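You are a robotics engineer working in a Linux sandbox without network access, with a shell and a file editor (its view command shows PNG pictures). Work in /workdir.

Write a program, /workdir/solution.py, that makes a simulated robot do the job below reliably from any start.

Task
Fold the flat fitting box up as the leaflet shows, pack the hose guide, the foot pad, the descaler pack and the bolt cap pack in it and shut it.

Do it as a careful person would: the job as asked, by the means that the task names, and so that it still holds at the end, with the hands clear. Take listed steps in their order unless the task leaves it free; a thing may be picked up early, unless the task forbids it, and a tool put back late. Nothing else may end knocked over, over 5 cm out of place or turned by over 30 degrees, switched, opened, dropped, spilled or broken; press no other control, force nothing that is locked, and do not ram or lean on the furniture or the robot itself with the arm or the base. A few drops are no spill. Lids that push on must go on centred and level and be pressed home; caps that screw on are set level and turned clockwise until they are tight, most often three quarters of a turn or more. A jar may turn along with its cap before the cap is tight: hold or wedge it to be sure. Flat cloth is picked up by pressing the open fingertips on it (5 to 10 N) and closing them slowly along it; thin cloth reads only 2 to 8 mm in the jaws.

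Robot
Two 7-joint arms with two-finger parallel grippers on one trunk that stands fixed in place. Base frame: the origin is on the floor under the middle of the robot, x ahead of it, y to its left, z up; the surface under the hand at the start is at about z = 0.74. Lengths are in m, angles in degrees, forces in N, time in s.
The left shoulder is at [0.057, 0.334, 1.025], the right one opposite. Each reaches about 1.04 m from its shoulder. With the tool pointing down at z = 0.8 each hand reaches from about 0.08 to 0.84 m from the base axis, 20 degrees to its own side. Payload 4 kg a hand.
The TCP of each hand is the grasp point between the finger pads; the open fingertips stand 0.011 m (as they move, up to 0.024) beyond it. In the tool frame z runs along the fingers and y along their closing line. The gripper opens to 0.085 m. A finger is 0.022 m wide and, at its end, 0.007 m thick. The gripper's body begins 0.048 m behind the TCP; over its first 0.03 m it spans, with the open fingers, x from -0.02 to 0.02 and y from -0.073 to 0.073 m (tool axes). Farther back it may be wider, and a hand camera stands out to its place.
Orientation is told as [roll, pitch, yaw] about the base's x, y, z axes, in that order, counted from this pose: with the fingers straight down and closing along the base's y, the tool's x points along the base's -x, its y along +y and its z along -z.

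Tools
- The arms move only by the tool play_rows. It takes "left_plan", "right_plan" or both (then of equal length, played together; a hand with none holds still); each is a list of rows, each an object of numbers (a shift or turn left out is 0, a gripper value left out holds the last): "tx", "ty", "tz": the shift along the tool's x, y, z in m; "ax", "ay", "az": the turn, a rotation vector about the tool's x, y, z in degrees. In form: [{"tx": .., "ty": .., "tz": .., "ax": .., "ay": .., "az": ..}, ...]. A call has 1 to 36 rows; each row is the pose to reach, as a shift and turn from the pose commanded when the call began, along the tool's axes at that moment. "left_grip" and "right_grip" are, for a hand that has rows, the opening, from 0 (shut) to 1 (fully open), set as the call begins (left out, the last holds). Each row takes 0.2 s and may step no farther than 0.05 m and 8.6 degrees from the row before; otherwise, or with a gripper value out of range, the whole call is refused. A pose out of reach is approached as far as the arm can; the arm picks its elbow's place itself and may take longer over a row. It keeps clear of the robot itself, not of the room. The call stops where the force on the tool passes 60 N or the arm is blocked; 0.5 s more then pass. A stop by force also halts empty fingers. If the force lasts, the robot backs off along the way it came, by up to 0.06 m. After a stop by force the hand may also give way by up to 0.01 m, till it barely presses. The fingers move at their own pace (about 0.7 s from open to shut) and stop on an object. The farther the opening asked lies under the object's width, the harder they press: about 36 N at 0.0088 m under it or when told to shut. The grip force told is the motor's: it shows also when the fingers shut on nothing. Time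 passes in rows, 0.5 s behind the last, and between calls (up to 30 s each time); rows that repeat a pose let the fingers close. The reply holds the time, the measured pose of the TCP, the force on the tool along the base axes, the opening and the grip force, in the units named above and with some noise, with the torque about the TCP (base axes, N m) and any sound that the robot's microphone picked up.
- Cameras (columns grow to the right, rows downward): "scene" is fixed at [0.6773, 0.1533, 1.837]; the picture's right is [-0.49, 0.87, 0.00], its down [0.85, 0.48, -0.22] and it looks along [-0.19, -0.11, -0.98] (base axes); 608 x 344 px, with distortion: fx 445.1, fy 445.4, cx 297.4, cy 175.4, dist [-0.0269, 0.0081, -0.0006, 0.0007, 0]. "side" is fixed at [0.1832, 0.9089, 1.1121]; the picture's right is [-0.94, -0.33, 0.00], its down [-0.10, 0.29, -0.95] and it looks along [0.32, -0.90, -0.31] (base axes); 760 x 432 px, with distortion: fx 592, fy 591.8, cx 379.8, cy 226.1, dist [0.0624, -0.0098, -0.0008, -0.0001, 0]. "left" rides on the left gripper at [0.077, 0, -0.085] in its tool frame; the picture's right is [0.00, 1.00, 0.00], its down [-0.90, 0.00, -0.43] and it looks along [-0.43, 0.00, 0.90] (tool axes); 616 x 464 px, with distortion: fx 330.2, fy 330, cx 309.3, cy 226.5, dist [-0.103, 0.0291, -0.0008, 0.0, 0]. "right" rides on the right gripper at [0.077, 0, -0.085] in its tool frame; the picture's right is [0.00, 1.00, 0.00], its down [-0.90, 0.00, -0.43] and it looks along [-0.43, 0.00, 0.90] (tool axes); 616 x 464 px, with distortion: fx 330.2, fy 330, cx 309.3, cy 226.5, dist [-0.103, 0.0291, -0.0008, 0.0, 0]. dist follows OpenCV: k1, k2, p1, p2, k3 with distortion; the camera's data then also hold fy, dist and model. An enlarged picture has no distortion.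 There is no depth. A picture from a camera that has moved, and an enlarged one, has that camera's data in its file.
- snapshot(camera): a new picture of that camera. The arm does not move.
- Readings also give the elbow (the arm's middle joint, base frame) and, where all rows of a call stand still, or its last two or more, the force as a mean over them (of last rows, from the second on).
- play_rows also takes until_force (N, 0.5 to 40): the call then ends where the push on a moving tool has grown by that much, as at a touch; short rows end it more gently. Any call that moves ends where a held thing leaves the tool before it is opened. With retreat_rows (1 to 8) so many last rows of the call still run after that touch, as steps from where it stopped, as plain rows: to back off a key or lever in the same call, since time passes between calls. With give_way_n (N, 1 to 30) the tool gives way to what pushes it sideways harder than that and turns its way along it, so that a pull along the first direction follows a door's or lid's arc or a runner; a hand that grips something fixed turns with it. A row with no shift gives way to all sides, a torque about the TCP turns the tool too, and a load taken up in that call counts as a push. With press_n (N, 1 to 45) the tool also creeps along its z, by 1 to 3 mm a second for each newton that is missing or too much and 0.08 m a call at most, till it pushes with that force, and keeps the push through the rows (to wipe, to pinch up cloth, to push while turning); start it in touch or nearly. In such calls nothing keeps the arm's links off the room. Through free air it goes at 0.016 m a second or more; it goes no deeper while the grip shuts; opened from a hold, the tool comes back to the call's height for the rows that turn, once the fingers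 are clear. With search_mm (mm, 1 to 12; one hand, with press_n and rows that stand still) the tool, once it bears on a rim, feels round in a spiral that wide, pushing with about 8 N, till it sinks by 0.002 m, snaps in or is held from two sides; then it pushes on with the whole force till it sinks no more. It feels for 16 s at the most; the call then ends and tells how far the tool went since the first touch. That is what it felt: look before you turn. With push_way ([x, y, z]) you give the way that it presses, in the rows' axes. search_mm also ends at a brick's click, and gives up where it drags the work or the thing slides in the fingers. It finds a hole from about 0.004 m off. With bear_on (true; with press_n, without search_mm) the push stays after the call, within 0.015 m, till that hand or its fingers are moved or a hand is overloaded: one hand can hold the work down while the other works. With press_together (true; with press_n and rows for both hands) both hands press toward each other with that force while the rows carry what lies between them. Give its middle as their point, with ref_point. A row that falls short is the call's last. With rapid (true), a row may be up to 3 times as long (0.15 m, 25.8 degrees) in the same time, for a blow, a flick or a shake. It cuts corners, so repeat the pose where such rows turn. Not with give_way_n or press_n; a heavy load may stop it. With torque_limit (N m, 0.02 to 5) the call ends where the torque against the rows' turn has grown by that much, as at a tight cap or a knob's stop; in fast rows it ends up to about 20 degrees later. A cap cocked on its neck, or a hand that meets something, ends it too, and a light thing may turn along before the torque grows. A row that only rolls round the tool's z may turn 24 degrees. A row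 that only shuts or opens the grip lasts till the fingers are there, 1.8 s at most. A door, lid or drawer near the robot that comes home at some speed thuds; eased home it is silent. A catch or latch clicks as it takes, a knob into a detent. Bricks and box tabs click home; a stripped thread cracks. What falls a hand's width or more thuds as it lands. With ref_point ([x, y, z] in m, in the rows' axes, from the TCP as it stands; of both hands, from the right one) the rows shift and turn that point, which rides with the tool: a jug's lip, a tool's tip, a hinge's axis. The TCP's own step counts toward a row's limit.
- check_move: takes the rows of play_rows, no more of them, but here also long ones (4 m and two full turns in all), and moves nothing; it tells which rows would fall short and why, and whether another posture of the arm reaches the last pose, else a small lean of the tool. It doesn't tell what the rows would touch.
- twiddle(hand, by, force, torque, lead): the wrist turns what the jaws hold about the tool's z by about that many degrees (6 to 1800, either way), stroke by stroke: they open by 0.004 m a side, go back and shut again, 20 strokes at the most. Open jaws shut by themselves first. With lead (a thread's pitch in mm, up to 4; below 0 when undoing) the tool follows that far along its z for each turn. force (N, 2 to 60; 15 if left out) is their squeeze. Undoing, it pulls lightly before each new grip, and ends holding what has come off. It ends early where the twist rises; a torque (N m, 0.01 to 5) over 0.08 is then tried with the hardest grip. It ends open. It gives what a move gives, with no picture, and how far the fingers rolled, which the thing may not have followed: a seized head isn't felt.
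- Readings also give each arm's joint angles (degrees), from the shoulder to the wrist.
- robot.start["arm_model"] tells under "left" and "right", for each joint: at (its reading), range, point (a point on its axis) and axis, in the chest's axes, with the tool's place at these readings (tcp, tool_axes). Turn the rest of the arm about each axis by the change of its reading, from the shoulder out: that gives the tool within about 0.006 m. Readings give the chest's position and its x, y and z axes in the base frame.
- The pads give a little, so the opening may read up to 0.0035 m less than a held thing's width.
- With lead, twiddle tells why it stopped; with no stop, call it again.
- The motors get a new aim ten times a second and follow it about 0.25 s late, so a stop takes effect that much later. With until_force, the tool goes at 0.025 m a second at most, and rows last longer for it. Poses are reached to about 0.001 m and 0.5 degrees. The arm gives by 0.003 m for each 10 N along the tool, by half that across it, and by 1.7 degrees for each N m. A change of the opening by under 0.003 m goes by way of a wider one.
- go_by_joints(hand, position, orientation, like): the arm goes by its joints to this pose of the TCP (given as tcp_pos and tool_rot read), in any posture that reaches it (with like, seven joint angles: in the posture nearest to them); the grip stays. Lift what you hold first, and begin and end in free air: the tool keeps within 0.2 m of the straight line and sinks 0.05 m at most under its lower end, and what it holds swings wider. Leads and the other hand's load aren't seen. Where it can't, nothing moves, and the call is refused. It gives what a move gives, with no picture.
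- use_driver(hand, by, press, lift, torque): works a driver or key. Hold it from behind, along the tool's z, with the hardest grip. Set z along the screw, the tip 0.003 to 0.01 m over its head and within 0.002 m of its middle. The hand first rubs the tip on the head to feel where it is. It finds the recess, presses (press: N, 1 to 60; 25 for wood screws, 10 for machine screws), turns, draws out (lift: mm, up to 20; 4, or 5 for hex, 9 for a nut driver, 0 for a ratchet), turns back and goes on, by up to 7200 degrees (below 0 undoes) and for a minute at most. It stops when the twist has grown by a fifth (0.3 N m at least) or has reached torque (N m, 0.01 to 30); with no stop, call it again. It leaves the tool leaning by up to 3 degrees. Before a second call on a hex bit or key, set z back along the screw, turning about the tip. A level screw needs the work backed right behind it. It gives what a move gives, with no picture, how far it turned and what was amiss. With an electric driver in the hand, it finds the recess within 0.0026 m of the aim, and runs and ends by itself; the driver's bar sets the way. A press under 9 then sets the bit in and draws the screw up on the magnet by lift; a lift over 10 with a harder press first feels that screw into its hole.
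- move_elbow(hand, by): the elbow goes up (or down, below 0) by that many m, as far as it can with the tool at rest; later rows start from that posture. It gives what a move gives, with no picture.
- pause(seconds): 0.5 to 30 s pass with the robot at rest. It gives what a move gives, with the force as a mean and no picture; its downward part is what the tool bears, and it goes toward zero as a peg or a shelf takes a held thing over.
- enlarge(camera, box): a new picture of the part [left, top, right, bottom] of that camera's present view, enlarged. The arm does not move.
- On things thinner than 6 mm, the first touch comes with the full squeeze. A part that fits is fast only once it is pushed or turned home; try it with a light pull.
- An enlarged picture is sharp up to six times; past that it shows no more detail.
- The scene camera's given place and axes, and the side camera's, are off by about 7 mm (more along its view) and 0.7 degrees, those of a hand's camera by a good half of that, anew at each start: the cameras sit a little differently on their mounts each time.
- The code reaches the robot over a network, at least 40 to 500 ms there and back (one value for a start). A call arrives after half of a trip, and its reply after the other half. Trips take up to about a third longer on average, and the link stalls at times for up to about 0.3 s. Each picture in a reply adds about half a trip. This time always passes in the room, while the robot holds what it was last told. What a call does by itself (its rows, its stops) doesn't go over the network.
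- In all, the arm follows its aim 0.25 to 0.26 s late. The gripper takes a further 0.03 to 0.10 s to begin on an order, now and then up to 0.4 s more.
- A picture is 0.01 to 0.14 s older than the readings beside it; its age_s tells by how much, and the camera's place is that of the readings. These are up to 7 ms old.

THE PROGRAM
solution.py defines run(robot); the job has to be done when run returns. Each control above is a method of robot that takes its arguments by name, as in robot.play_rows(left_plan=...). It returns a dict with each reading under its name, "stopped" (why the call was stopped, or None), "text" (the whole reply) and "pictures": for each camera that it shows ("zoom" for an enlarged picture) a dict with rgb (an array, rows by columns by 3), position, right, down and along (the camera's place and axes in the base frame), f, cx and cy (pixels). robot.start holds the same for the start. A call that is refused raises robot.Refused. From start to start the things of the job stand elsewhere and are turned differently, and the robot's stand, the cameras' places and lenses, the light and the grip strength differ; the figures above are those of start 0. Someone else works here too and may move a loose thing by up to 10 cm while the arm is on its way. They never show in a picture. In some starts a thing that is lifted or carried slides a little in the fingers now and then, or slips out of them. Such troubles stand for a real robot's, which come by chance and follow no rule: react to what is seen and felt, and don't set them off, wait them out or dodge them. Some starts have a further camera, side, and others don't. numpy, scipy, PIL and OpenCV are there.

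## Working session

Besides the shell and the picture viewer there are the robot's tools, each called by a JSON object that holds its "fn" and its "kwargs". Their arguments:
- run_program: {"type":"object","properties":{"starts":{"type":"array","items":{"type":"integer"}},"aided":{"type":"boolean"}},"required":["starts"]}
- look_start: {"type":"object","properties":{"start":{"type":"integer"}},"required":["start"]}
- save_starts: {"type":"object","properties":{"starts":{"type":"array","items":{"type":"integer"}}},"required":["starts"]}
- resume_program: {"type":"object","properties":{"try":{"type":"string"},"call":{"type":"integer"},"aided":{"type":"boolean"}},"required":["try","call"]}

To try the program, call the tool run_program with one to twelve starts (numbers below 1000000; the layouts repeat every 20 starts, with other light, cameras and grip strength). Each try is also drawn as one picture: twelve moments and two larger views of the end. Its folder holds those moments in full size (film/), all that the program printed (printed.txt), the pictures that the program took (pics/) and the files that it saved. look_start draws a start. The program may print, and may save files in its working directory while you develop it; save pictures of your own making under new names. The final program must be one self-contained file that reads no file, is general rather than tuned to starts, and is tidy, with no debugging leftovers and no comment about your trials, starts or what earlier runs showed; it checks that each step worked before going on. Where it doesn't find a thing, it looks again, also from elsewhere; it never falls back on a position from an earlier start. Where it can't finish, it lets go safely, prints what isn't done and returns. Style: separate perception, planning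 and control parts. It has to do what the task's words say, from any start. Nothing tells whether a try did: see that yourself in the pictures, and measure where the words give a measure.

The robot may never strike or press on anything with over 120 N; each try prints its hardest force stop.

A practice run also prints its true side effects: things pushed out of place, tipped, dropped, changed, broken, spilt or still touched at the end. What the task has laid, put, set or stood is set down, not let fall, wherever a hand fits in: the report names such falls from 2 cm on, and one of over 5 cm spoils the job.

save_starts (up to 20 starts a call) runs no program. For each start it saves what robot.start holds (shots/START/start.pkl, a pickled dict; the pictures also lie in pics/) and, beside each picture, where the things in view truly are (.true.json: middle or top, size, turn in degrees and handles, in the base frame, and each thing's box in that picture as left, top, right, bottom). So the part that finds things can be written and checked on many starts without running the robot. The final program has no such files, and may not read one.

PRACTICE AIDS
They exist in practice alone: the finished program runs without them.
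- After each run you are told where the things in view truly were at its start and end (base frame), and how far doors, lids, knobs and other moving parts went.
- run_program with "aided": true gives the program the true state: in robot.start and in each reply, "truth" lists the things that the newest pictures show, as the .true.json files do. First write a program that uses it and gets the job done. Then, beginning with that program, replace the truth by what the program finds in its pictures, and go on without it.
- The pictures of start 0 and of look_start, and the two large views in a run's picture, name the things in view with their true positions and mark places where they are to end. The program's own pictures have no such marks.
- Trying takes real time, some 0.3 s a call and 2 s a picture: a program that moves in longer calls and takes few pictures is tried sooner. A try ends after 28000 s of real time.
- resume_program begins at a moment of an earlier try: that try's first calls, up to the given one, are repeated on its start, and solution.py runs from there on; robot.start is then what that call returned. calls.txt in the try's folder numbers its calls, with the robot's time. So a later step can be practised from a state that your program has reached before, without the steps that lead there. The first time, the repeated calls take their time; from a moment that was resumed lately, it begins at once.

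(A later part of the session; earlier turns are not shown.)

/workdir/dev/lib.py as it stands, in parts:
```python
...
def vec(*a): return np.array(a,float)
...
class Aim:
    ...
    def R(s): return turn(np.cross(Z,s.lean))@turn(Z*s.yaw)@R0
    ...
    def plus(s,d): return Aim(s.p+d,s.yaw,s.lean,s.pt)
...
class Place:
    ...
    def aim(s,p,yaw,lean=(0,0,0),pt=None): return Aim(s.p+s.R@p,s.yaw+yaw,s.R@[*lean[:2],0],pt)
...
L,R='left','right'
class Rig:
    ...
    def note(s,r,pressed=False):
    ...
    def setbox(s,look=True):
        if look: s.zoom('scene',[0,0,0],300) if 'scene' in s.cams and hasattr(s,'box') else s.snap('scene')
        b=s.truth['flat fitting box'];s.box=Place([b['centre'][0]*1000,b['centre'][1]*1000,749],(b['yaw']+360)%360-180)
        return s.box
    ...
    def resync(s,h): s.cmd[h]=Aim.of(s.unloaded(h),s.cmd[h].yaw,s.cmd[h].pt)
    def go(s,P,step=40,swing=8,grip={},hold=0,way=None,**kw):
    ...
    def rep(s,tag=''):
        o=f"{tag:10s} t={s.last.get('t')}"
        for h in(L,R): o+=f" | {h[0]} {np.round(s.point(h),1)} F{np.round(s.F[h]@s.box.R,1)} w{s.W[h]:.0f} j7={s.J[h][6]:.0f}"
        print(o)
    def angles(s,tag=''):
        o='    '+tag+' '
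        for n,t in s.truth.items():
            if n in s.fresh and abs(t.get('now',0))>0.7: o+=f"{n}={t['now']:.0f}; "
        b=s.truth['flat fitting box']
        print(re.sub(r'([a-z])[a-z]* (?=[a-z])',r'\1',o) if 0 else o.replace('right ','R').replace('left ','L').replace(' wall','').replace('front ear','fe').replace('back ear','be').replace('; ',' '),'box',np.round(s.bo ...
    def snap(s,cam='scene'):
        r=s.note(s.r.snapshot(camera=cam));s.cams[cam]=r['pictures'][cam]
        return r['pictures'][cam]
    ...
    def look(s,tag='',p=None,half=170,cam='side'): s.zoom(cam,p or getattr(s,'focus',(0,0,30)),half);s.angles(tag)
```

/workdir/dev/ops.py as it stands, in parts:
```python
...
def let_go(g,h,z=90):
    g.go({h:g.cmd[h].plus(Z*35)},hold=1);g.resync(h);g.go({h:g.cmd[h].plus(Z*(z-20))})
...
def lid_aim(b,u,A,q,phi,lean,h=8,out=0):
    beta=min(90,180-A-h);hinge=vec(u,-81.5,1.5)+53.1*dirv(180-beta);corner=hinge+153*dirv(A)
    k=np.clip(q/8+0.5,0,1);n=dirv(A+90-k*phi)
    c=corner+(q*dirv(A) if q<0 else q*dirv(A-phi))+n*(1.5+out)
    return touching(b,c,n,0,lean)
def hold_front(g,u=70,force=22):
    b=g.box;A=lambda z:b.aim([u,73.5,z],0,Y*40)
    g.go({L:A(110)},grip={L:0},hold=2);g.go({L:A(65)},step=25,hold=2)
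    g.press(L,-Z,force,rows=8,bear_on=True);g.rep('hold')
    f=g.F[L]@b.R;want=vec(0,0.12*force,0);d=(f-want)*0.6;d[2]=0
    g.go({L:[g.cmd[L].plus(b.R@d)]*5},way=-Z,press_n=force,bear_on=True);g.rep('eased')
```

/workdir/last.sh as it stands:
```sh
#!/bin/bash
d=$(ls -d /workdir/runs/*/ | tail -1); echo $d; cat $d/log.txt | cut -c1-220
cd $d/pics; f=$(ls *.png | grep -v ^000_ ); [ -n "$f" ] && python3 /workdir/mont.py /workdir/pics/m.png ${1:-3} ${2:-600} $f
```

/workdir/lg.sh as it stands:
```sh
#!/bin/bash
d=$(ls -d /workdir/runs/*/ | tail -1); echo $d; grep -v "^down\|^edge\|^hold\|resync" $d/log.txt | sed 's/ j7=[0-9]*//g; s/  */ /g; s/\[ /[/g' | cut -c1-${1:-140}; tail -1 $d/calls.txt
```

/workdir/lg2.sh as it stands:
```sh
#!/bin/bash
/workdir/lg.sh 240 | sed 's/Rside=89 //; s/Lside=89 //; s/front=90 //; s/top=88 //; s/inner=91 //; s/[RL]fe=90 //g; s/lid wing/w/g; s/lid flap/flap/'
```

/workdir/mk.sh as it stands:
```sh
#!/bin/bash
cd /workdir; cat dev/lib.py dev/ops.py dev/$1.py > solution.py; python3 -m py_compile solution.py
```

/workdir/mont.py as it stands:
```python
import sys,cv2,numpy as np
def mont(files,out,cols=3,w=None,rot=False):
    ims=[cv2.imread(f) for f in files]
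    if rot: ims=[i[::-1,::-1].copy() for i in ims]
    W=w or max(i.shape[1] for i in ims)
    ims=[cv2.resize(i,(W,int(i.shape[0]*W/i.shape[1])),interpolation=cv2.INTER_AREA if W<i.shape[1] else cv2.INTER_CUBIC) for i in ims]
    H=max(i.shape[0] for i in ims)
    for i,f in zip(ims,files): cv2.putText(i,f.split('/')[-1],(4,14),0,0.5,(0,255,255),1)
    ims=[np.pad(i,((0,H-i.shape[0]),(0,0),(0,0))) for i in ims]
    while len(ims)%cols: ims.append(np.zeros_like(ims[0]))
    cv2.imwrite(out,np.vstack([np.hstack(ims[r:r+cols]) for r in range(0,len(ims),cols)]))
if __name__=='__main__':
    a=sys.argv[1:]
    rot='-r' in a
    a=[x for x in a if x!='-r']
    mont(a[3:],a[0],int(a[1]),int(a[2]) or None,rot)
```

View /workdir/pics/m.png

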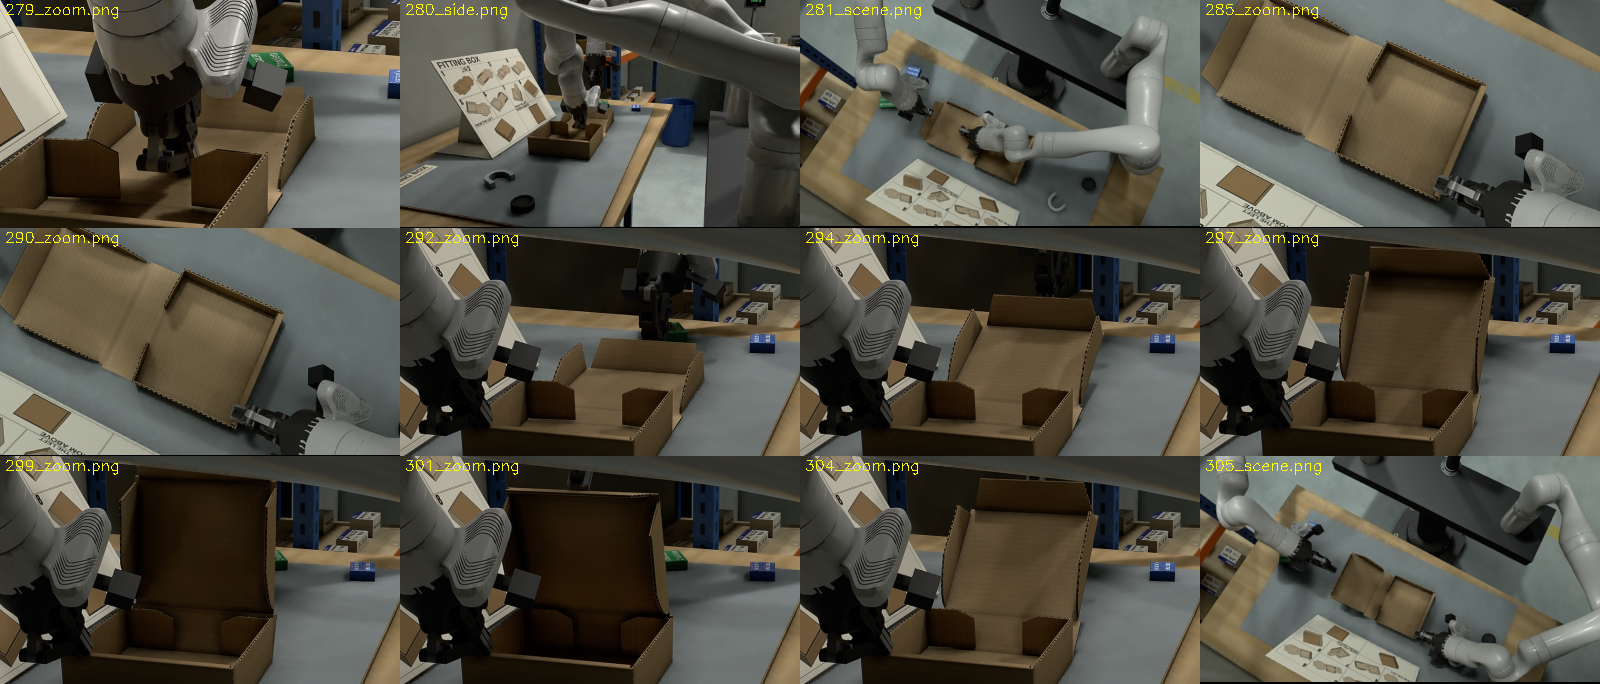

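```bash
cd /workdir; cat > dev/e7.py <<'E'
def run(robot):
    g=Rig(robot);g.snap('side');b=g.setbox();g.angles('start')
    lk=lambda t:(g.rep(t),g.look(t,(0,0,80),170))
    U=-35
    P=lambda A,q,phi,lv,lu,h=12:lid_aim(b,U,A,q,phi,Y*lv-X*lu,h=h)
    g.go({R:[P(140,-20,58,-35,10,6).plus(Z*30),P(138,-20,58,-35,10,6)]},step=25,hold=1);lk('behind')
    g.go({R:[P(A,-20,58,-30,15) for A in(125,110,95,80)]},step=25,hold=1);lk('80')
    g.go({R:[P(70,-18,58,-20,20),P(60,-15,58,-15,25),P(52,-12,58,-10,25)]},step=20,hold=1);lk('52')
    g.go({R:[P(46,-9,58,-5,30),P(40,-5,58,0,30)]},step=20,hold=1);lk('40')
    g.go({R:[P(38,5,58,0,30),P(38,15,60,0,30),P(38,28,62,0,30)]},step=12,hold=1);lk('flap')
    g.go({R:[P(35,28,75,4,32),P(31,28,90,8,35)]},step=12,hold=1);lk('90')
    g.go({R:[P(26,28,102,8,35),P(21,28,108,8,35)]},step=12,hold=1);lk('21')
    g.go({R:[P(17,28,108,8,35),P(13.5,28,104,8,35)]},step=12,hold=1);lk('13')
    g.go({R:[g.cmd[R].plus(b.R@vec(0,14,4))]},step=20,hold=2);lk('off')
    T=lambda z:b.aim([U,45,z],0,-X*35)
    g.go({R:[g.cmd[R].plus(Z*50),T(120)]},hold=1);lk('over')
    g.go({R:[T(85),T(59)]},step=12,hold=4);lk('down')
    g.go({R:T(130)});let_go(g,L);g.note(g.r.pause(seconds=3));lk('end');g.snap('scene');g.angles('end')
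E
./mk.sh e7
```

```text
(no output)
```

{"fn": "resume_program", "kwargs": {"try": "037_start0", "call": 258, "aided": true}}

```text
start 0: the program ran to its end; ended at 373 s after 30 calls; force stops 0; side effects: none; picture: runs/038_start0/film.png
truly, at the start (base frame, m): flat fitting box middle [0.544, 0.112, 0.75], turned -177.0 degrees; hose guide middle [0.635, 0.36, 0.757], turned -113.0 degrees; flat fitting box inside top [0.544, 0.11, 0.752], turned -177.0 degrees; foot pad middle [0.516, 0.437, 0.757], turned 99.0 degrees; descaler pack middle [0.615, -0.373, 0.757], turned -59.0 degrees; bolt cap pack middle [0.46, -0.355, 0.757], turned 102.0 degrees; flat fitting box inner wall middle [0.535, 0.279, 0.75], turned to -0.0 degrees (shut 90.0, open 0.0); flat fitting box wall top middle [0.537, 0.25, 0.75], turned to -0.0 degrees (shut 90.0, open 0.0); flat fitting box right front ear middle [0.423, 0.213, 0.75], turned to -0.0 degrees (shut 90.0, open 0.0); flat fitting box front wall middle [0.538, 0.22, 0.75], turned to -0.0 degrees (shut 90.0, open 0.0); flat fitting box right side middle [0.428, 0.106, 0.75], turned to -0.0 degrees (shut 90.0, open 0.0); flat fitting box left front ear middle [0.654, 0.225, 0.75], turned to -0.0 degrees (shut 90.0, open 0.0); flat fitting box right lid wing middle [0.45, -0.108, 0.75], turned to 0.0 degrees (shut 90.0, open 0.0); flat fitting box left side middle [0.659, 0.118, 0.75], turned to -0.0 degrees (shut 90.0, open 0.0); flat fitting box lid flap middle [0.56, -0.197, 0.75], turned to 0.0 degrees (shut 90.0, open 0.0); flat fitting box lid middle [0.555, -0.099, 0.75], turned to 0.0 degrees (shut 90.0, open 0.0)
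truly, at the end (base frame, m): flat fitting box middle [0.549, 0.126, 0.75], turned 176.0 degrees; hose guide middle [0.636, 0.36, 0.757], turned -113.0 degrees; flat fitting box inside top [0.548, 0.124, 0.752], turned 176.0 degrees; foot pad middle [0.517, 0.437, 0.757], turned 99.0 degrees; descaler pack middle [0.616, -0.373, 0.757], turned -60.0 degrees; bolt cap pack middle [0.461, -0.355, 0.757], turned 102.0 degrees; flat fitting box wall top middle [0.553, 0.204, 0.804], turned to 87.8 degrees (shut 90.0, open 0.0); flat fitting box right front ear middle [0.494, 0.208, 0.777], turned to 89.6 degrees (shut 90.0, open 0.0); flat fitting box right side middle [0.459, 0.131, 0.777], turned to 89.3 degrees (shut 90.0, open 0.0); flat fitting box inner wall middle [0.553, 0.2, 0.778], turned to 91.4 degrees (shut 90.0, open 0.0); flat fitting box front wall middle [0.554, 0.208, 0.777], turned to 89.5 degrees (shut 90.0, open 0.0); flat fitting box right back ear middle [0.484, 0.049, 0.777], turned to 85.4 degrees (shut 90.0, open 0.0); flat fitting box left side middle [0.638, 0.12, 0.777], turned to 89.2 degrees (shut 90.0, open 0.0); flat fitting box left back ear middle [0.604, 0.041, 0.777], turned to 84.8 degrees (shut 90.0, open 0.0); flat fitting box back wall middle [0.542, 0.018, 0.755], turned to 9.4 degrees (shut 90.0, open 0.0); fitting box kit board middle [0.639, 0.048, 0.744], turned -87.0 degrees
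truly, parts that move: flat fitting box inner wall turns from 90 (shut) to 0 (open) degrees: -0 at the start, -0 to 91.4 on the way, 91.4 at the end; flat fitting box wall top turns from 90 (shut) to 0 (open) degrees: -0 at the start, -0 to 88.5 on the way, 87.8 at the end; flat fitting box right front ear turns from 90 (shut) to 0 (open) degrees: -0 at the start, -0 to 89.6 on the way, 89.6 at the end; flat fitting box front wall turns from 90 (shut) to 0 (open) degrees: -0 at the start, -0 to 90.6 on the way, 89.5 at the end; flat fitting box right side turns from 90 (shut) to 0 (open) degrees: -0 at the start, -0 to 89.4 on the way, 89.3 at the end; flat fitting box left front ear turns from 90 (shut) to 0 (open) degrees: -0 at the start, -0 to -0 on the way, -0 at the end; flat fitting box right lid wing turns from 90 (shut) to 0 (open) degrees: 0 at the start, 0 to 89.2 on the way, 88.8 at the end; flat fitting box left side turns from 90 (shut) to 0 (open) degrees: -0 at the start, -0 to 89.2 on the way, 89.2 at the end
```

```bash
cd /workdir; ./lg2.sh; ./last.sh 4 400 >/dev/null
```

```text
/workdir/runs/038_start0/
 >> 2.80 times; it has an f, cx and cy of its own
 start flap=58 lid=6 Lw=90 Rw=89 Lbe=85 box [0. 0. 1.] 0.0 0
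behind t=347.6 | l [70. 72.8 57.4] F[0.1 1.9 21. ] w0 | r [-33. -236.4 120.8] F[-1.8 -12.1 12.7] w0
 behind flap=78 lid=48 Lw=90 Rw=89 Lbe=85 box [-1.8 2.2 1. ] -2.0 0
80 t=350.2 | l [70. 72.8 57.4] F[-0.3 2.6 22.4] w0 | r [-35.9 -67.9 186.7] F[-0.4 -0.3 1.6] w0
 80 flap=59 lid=68 Lw=90 Rw=89 Lbe=86 Rbe=86 box [-2.7 3.3 1. ] -2.0 0
52 t=352.3 | l [74.2 76.5 57.3] F[5.3 6.6 21.2] w0 | r [-35. -0.8 172. ] F[-0.1 -1.3 2.6] w0
 52 flap=94 front=91 lid=70 Lw=90 Rw=89 Lbe=97 Rbe=97 box [-5.7 15.6 1. ] -8.0 0
40 t=353.6 | l [74.1 76.3 57.3] F[5.4 5.7 21.8] w0 | r [-34.8 26.1 155.9] F[-0.6 -0.8 -0.1] w0
 40 Rw=89 Lbe=85 Rbe=86 back=9 box [-5.7 15.6 1. ] -8.0 0
flap t=355.6 | l [73.9 76.3 57.3] F[3.2 5.9 21.8] w0 | r [-35. 68.6 145. ] F[-0. -0.2 0.5] w0
 flap Lbe=85 Rbe=85 back=9 box [-5.7 15.6 1. ] -8.0 0
90 t=357.3 | l [73.8 76.1 57.3] F[4. 6.2 21.3] w0 | r [-34.4 73.3 114.4] F[-0.8 0.1 -0.3] w0
 90 Lbe=85 Rbe=85 back=9 box [-5.7 15.6 1. ] -8.0 0
21 t=359.0 | l [73.7 76. 57.4] F[4. 5. 20.8] w0 | r [-34.9 72.1 81.1] F[-0.5 1.1 0.4] w0
 21 Rw=89 Lbe=85 Rbe=85 back=9 box [-5.8 14.6 1. ] -8.0 0
13 t=360.3 | l [73.6 75.8 57.4] F[4.7 4.8 21.7] w0 | r [-34.8 76.2 61.3] F[-0.5 -0.1 0.1] w0
 13 Rw=89 Lbe=85 Rbe=85 back=9 box [-5.8 14.6 1. ] -8.0 0
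off t=361.6 | l [73.5 75.7 57.4] F[4.1 5.3 21.6] w0 | r [-35.6 90.6 64.7] F[0.2 0.2 0.6] w0
 off Lbe=85 Rbe=85 back=9 box [-5.8 14.6 1. ] -8.0 0
over t=363.4 | l [73.5 75.6 57.3] F[3.3 5.5 21.8] w0 | r [-36.7 44.8 119.5] F[0.4 -1. -1.1] w0
 over Rw=89 Lbe=85 Rbe=85 back=9 box [-5.8 14.6 1. ] -8.0 0
 down Rw=89 Lbe=85 Rbe=85 back=9 box [-5.8 14.6 1. ] -8.0 0
end t=372.8 | l [66.6 73.9 149.8] F[-0.1 -0. 0.2] w0 | r [-34.3 45.3 129.6] F[-0. -0.1 0.1] w0
 end Rw=89 Lbe=85 Rbe=85 back=9 box [-12. 12.1 1. ] -9.0 0
 end Rw=89 Lbe=85 Rbe=85 back=9 box [-12. 12.1 1. ] -9.0 0
288 373.0 s snapshot
```

View /workdir/pics/m.png

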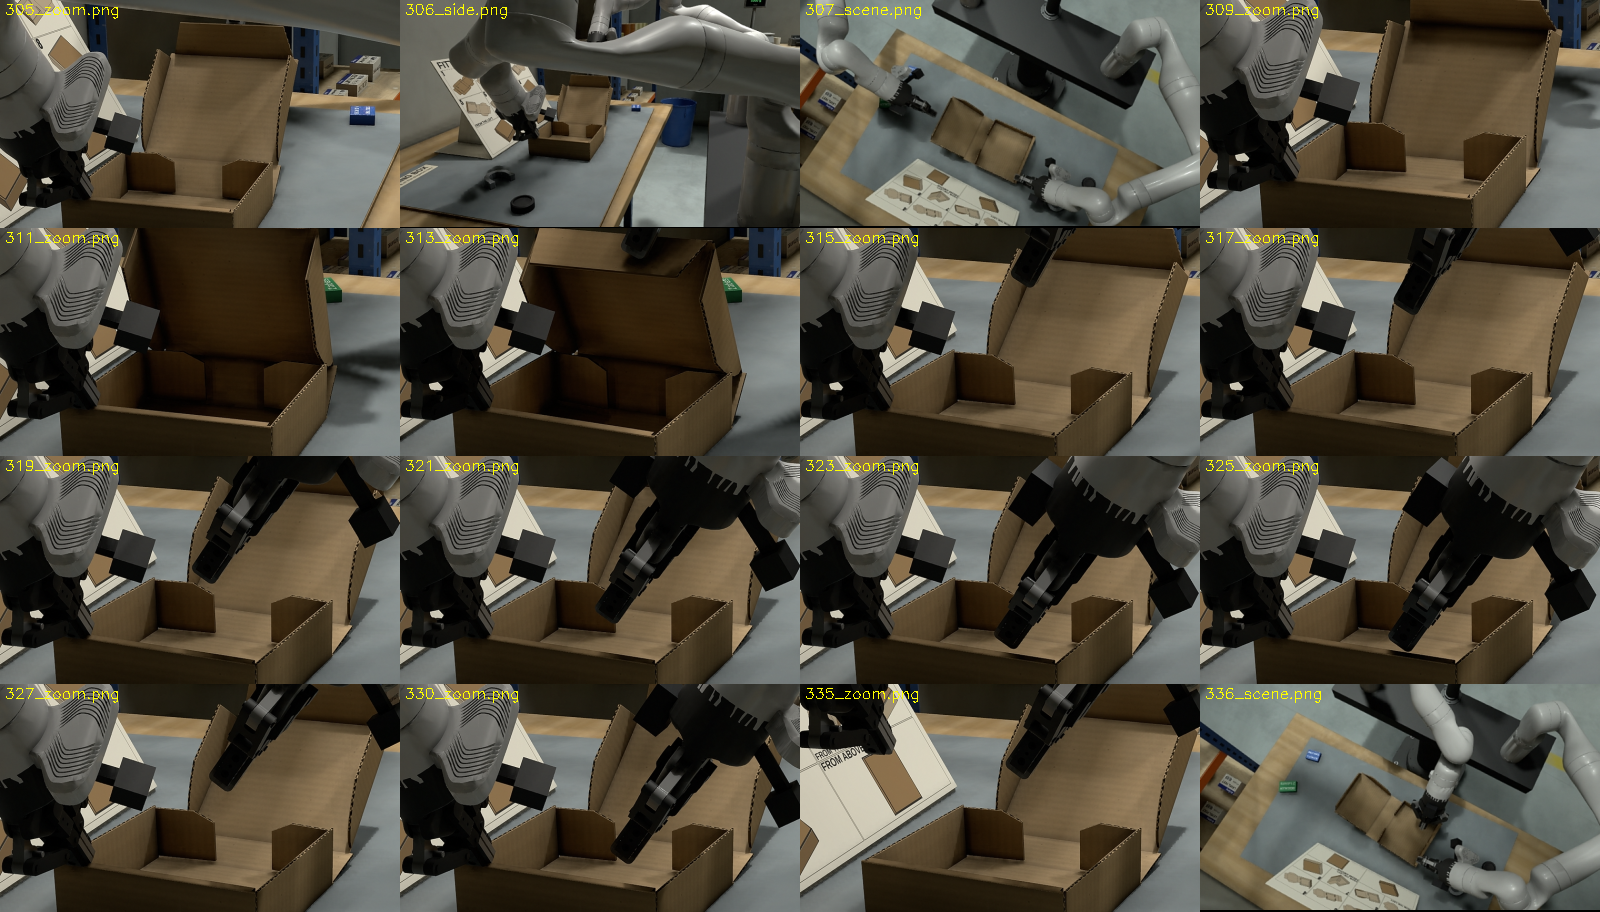

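```bash
cd /workdir; cat > dev/e7.py <<'E'
def run(robot):
    g=Rig(robot);g.snap('side');b=g.setbox();g.angles('start')
    lk=lambda t:(g.rep(t),g.look(t,(0,0,80),170))
    let_go(g,L,60);hold_front(g,50,30);b=g.setbox()
    U=-35
    P=lambda A,q,phi,lv,lu,h=6:lid_aim(b,U,A,q,phi,Y*lv-X*lu,h=h)
    S=P(158,-15,58,-50,5)
    g.go({R:[S.plus(b.R@vec(0,-60,110)),S.plus(b.R@vec(0,-45,35)),S]},step=30,hold=1);lk('behind')
    g.go({R:[P(A,-18,58,lv,5) for A,lv in((145,-50),(130,-48),(115,-45),(100,-40))]},step=25,hold=1);lk('100')
    g.go({R:[P(92,-60,58,-40,8),P(85,-100,58,-38,10),P(75,-98,58,-32,12)]},step=25,hold=1);lk('75')
    g.go({R:[P(62,-88,58,-22,18),P(54,-60,58,-12,22)]},step=20,hold=1);lk('54')
    g.go({R:[P(47,-35,58,-5,25),P(42,-8,58,0,30)]},step=20,hold=1);lk('42')
    g.go({R:[P(42,5,58,0,30),P(42,15,60,0,30),P(42,28,62,0,30)]},step=12,hold=1);lk('flap')
    g.go({R:[P(39,28,78,4,32),P(33,28,92,8,35)]},step=12,hold=1);lk('92')
    g.go({R:[P(27,28,104,8,35),P(21,28,110,8,35)]},step=12,hold=1);lk('21')
    g.go({R:[P(17,28,110,8,35),P(13.5,28,106,8,35)]},step=12,hold=1);lk('13')
    g.go({R:[g.cmd[R].plus(b.R@vec(0,14,4))]},step=20,hold=2);lk('off')
    T=lambda z:b.aim([U,45,z],0,-X*35)
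    g.go({R:[g.cmd[R].plus(Z*50),T(120)]},hold=1);lk('over')
    g.go({R:[T(95),T(76)]},step=12,hold=1);lk('part')
    g.go({L:[g.cmd[L].plus(Z*19),g.cmd[L].plus(b.R@vec(0,50,70))]},hold=2);g.resync(L);lk('Lgone')
    g.go({R:[T(59)]},step=8,hold=4);lk('pressed')
    g.go({R:T(130)});g.note(g.r.pause(seconds=3));lk('end');g.snap('scene');g.angles('end')
E
./mk.sh e7
```

```text
(no output)
```

{"fn": "resume_program", "kwargs": {"try": "037_start0", "call": 258, "aided": true}}

```text
start 0: the program ran to its end; ended at 386 s after 41 calls; force stops 0; side effects: none; picture: runs/039_start0/film.png
truly, at the start (base frame, m): flat fitting box middle [0.544, 0.112, 0.75], turned -177.0 degrees; hose guide middle [0.635, 0.36, 0.757], turned -113.0 degrees; flat fitting box inside top [0.544, 0.11, 0.752], turned -177.0 degrees; foot pad middle [0.516, 0.437, 0.757], turned 99.0 degrees; descaler pack middle [0.615, -0.373, 0.757], turned -59.0 degrees; bolt cap pack middle [0.46, -0.355, 0.757], turned 102.0 degrees; flat fitting box inner wall middle [0.535, 0.279, 0.75], turned to -0.0 degrees (shut 90.0, open 0.0); flat fitting box wall top middle [0.537, 0.25, 0.75], turned to -0.0 degrees (shut 90.0, open 0.0); flat fitting box right front ear middle [0.423, 0.213, 0.75], turned to -0.0 degrees (shut 90.0, open 0.0); flat fitting box front wall middle [0.538, 0.22, 0.75], turned to -0.0 degrees (shut 90.0, open 0.0); flat fitting box right side middle [0.428, 0.106, 0.75], turned to -0.0 degrees (shut 90.0, open 0.0); flat fitting box left front ear middle [0.654, 0.225, 0.75], turned to -0.0 degrees (shut 90.0, open 0.0); flat fitting box right lid wing middle [0.45, -0.108, 0.75], turned to 0.0 degrees (shut 90.0, open 0.0); flat fitting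 box left side middle [0.659, 0.118, 0.75], turned to -0.0 degrees (shut 90.0, open 0.0); flat fitting box lid flap middle [0.56, -0.197, 0.75], turned to 0.0 degrees (shut 90.0, open 0.0); flat fitting box lid middle [0.555, -0.099, 0.75], turned to 0.0 degrees (shut 90.0, open 0.0)
truly, at the end (base frame, m): flat fitting box middle [0.56, 0.115, 0.75], turned -175.0 degrees; hose guide middle [0.636, 0.36, 0.757], turned -113.0 degrees; flat fitting box inside top [0.56, 0.113, 0.752], turned -175.0 degrees; foot pad middle [0.517, 0.437, 0.757], turned 99.0 degrees; descaler pack middle [0.616, -0.373, 0.757], turned -60.0 degrees; bolt cap pack middle [0.461, -0.355, 0.757], turned 102.0 degrees; flat fitting box wall top middle [0.553, 0.193, 0.803], turned to 92.3 degrees (shut 90.0, open 0.0); flat fitting box lid middle [0.561, 0.108, 0.801], turned to 94.0 degrees (shut 90.0, open 0.0); flat fitting box front wall middle [0.553, 0.196, 0.777], turned to 89.5 degrees (shut 90.0, open 0.0); flat fitting box right front ear middle [0.493, 0.188, 0.777], turned to 89.6 degrees (shut 90.0, open 0.0); flat fitting box inner wall middle [0.553, 0.189, 0.777], turned to 86.9 degrees (shut 90.0, open 0.0); flat fitting box lid flap middle [0.554, 0.185, 0.777], turned to 85.7 degrees (shut 90.0, open 0.0); flat fitting box right lid wing middle [0.475, 0.103, 0.781], turned to 88.0 degrees (shut 90.0, open 0.0); flat fitting box right side middle [0.471, 0.107, 0.777], turned to 89.6 degrees (shut 90.0, open 0.0); flat fitting box left side middle [0.649, 0.123, 0.777], turned to 89.6 degrees (shut 90.0, open 0.0); flat fitting box right back ear middle [0.507, 0.031, 0.777], turned to 89.5 degrees (shut 90.0, open 0.0)
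truly, parts that move: flat fitting box inner wall turns from 90 (shut) to 0 (open) degrees: -0 at the start, -0 to 91.4 on the way, 86.9 at the end; flat fitting box wall top turns from 90 (shut) to 0 (open) degrees: -0 at the start, -0 to 93.8 on the way, 92.3 at the end; flat fitting box right front ear turns from 90 (shut) to 0 (open) degrees: -0 at the start, -0 to 90.1 on the way, 89.6 at the end; flat fitting box front wall turns from 90 (shut) to 0 (open) degrees: -0 at the start, -0 to 90.5 on the way, 89.5 at the end; flat fitting box right side turns from 90 (shut) to 0 (open) degrees: -0 at the start, -0 to 89.6 on the way, 89.6 at the end; flat fitting box left front ear turns from 90 (shut) to 0 (open) degrees: -0 at the start, -0 to 90.1 on the way, 89.6 at the end; flat fitting box right lid wing turns from 90 (shut) to 0 (open) degrees: 0 at the start, 0 to 89.1 on the way, 88 at the end; flat fitting box left side turns from 90 (shut) to 0 (open) degrees: -0 at the start, -0 to 89.6 on the way, 89.6 at the end
```

```bash
cd /workdir; ./lg2.sh; ./last.sh 5 360 >/dev/null
```

```text
/workdir/runs/039_start0/
 >> 2.80 times; it has an f, cx and cy of its own
 start flap=58 lid=6 Lw=90 Rw=89 box [0. 0. 1.] 0.0 0
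eased t=354.2 | l [50.4 72.4 56.9] F[-0.2 3.3 31.1] w0 | r [0.1 -249.3 174.6] F[1. 0.7 -0.2] w0
behind t=356.7 | l [52.5 72.1 56.9] F[-0.8 2.4 30.8] w0 | r [-35.3 -264.7 59.5] F[-0.6 0.1 -0.4] w0
 behind flap=58 top=91 inner=89 lid=6 Lw=90 Rw=89 box [0. 0. 1.] 0.0 0
100 t=359.8 | l [52.4 72. 56.9] F[0.3 2.7 30.4] w0 | r [-35.1 -126.6 183.8] F[0.2 -0.1 -0.2] w0
 100 flap=57 top=91 inner=89 lid=11 Lw=90 Rw=89 box [0. 0. 1.] 0.0 0
75 t=361.7 | l [52.4 71.9 56.8] F[-0.1 2.3 31. ] w0 | r [-35.1 -75.2 109. ] F[0.3 -1.8 -1.2] w0
 75 flap=57 top=92 inner=89 Lside=90 lid=14 Rw=89 Rbe=90 back=90 box [0. 0. 2.] 0.0 0
54 t=363.5 | l [52.4 71.8 56.7] F[0.3 2.3 30.2] w0 | r [-34.5 -34.6 134.5] F[0.4 -1.1 -0.1] w0
 54 flap=57 top=92 inner=88 Lside=90 lid=36 Lw=90 Rw=89 box [0. 0. 1.] 0.0 0
42 t=365.2 | l [52.5 71.8 56.7] F[-1. 1.1 30.2] w0 | r [-35.6 18.7 159.6] F[0. -1.1 0.8] w0
 42 flap=57 top=92 inner=88 Lside=90 lid=47 Lw=90 Rw=89 box [0. 0. 1.] 0.0 0
flap t=367.1 | l [52.4 71.7 56.7] F[-0.5 2.9 30.7] w0 | r [-36.1 62.3 156.5] F[0.6 0. 0.6] w0
 flap flap=57 top=92 inner=88 Lside=90 lid=49 Lw=90 Rw=89 box [0. 0. 1.] 0.0 0
92 t=368.8 | l [52.4 71.7 56.7] F[0. 1.3 30.2] w0 | r [-35.7 70.2 118.6] F[-0.3 1.4 0.8] w0
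 92 flap=75 top=92 inner=88 Lside=90 lid=67 Lw=90 Rw=89 box [0. 0. 1.] 0.0 0
21 t=370.5 | l [52.4 71.6 56.7] F[-0.1 1.2 29.7] w0 | r [-35.5 73.8 82.1] F[-0.2 4.3 1.7] w0
 21 flap=103 top=93 inner=88 Lside=90 lid=75 Lw=89 Rw=88 box [0. 0. 1.] 0.0 0
13 t=371.9 | l [52.4 71.5 56.7] F[0.1 2. 30.4] w0 | r [-35.4 77.3 64.9] F[0.1 2.2 5.8] w0
 13 flap=102 top=93 inner=88 lid=81 Lw=88 Rw=88 Rside=90 box [0. 0. 1.] 0.0 0
off t=373.2 | l [52.5 71.7 56.7] F[-0.6 1.8 30.3] w0 | r [-35.6 89.2 64.8] F[-0.1 0.1 0.5] w0
 off flap=97 top=93 inner=88 Lside=90 lid=81 Lw=88 Rw=88 box [0. 0. 1.] 0.0 0
over t=374.9 | l [52.4 71.6 56.7] F[0.2 1.3 30.8] w0 | r [-35.9 45.7 120.1] F[-0.2 -0.4 0.5] w0
 over flap=97 top=93 inner=88 Lside=90 lid=81 Lw=88 Rw=88 box [0. 0. 1.] 0.0 0
part t=376.8 | l [52.6 72.4 56.7] F[-1.3 2.9 30.9] w0 | r [-35.3 46.3 80.5] F[-0.9 -1.6 7.1] w0
 part flap=96 top=94 inner=87 lid=85 Lw=88 Rw=88 Rside=90 box [0. 0. 1.] 0.0 0
Lgone t=378.6 | l [48.5 122.1 108.2] F[0. 0.3 0.4] w0 | r [-35.5 46.5 75.3] F[0.4 0.2 -0.3] w0
 Lgone flap=91 top=93 inner=87 lid=88 Rw=88 Rbe=89 Rside=90 box [0. 0. 1.] 0.0 0
pressed t=380.7 | l [48.6 121.9 108.2] F[-0.1 -0. -0. ] w0 | r [-35.2 45.7 59. ] F[0.3 0. 0.9] w0
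 pressed flap=86 top=92 inner=87 lid=94 Rw=88 Rbe=90 Rside=90 box [0. 0. 1.] 0.0 0
end t=385.4 | l [48.6 121.9 108.2] F[0.2 0. -0. ] w0 | r [-35.2 46.2 129.1] F[0. 0. 0.] w0
 end flap=86 top=92 inner=87 Lside=90 lid=94 Rw=88 Rside=90 box [0. 0. 1.] 0.0 0
 end flap=86 top=92 inner=87 Lside=90 lid=94 Rw=88 Rside=90 box [0. 0. 1.] 0.0 0
299 385.6 s snapshot
```

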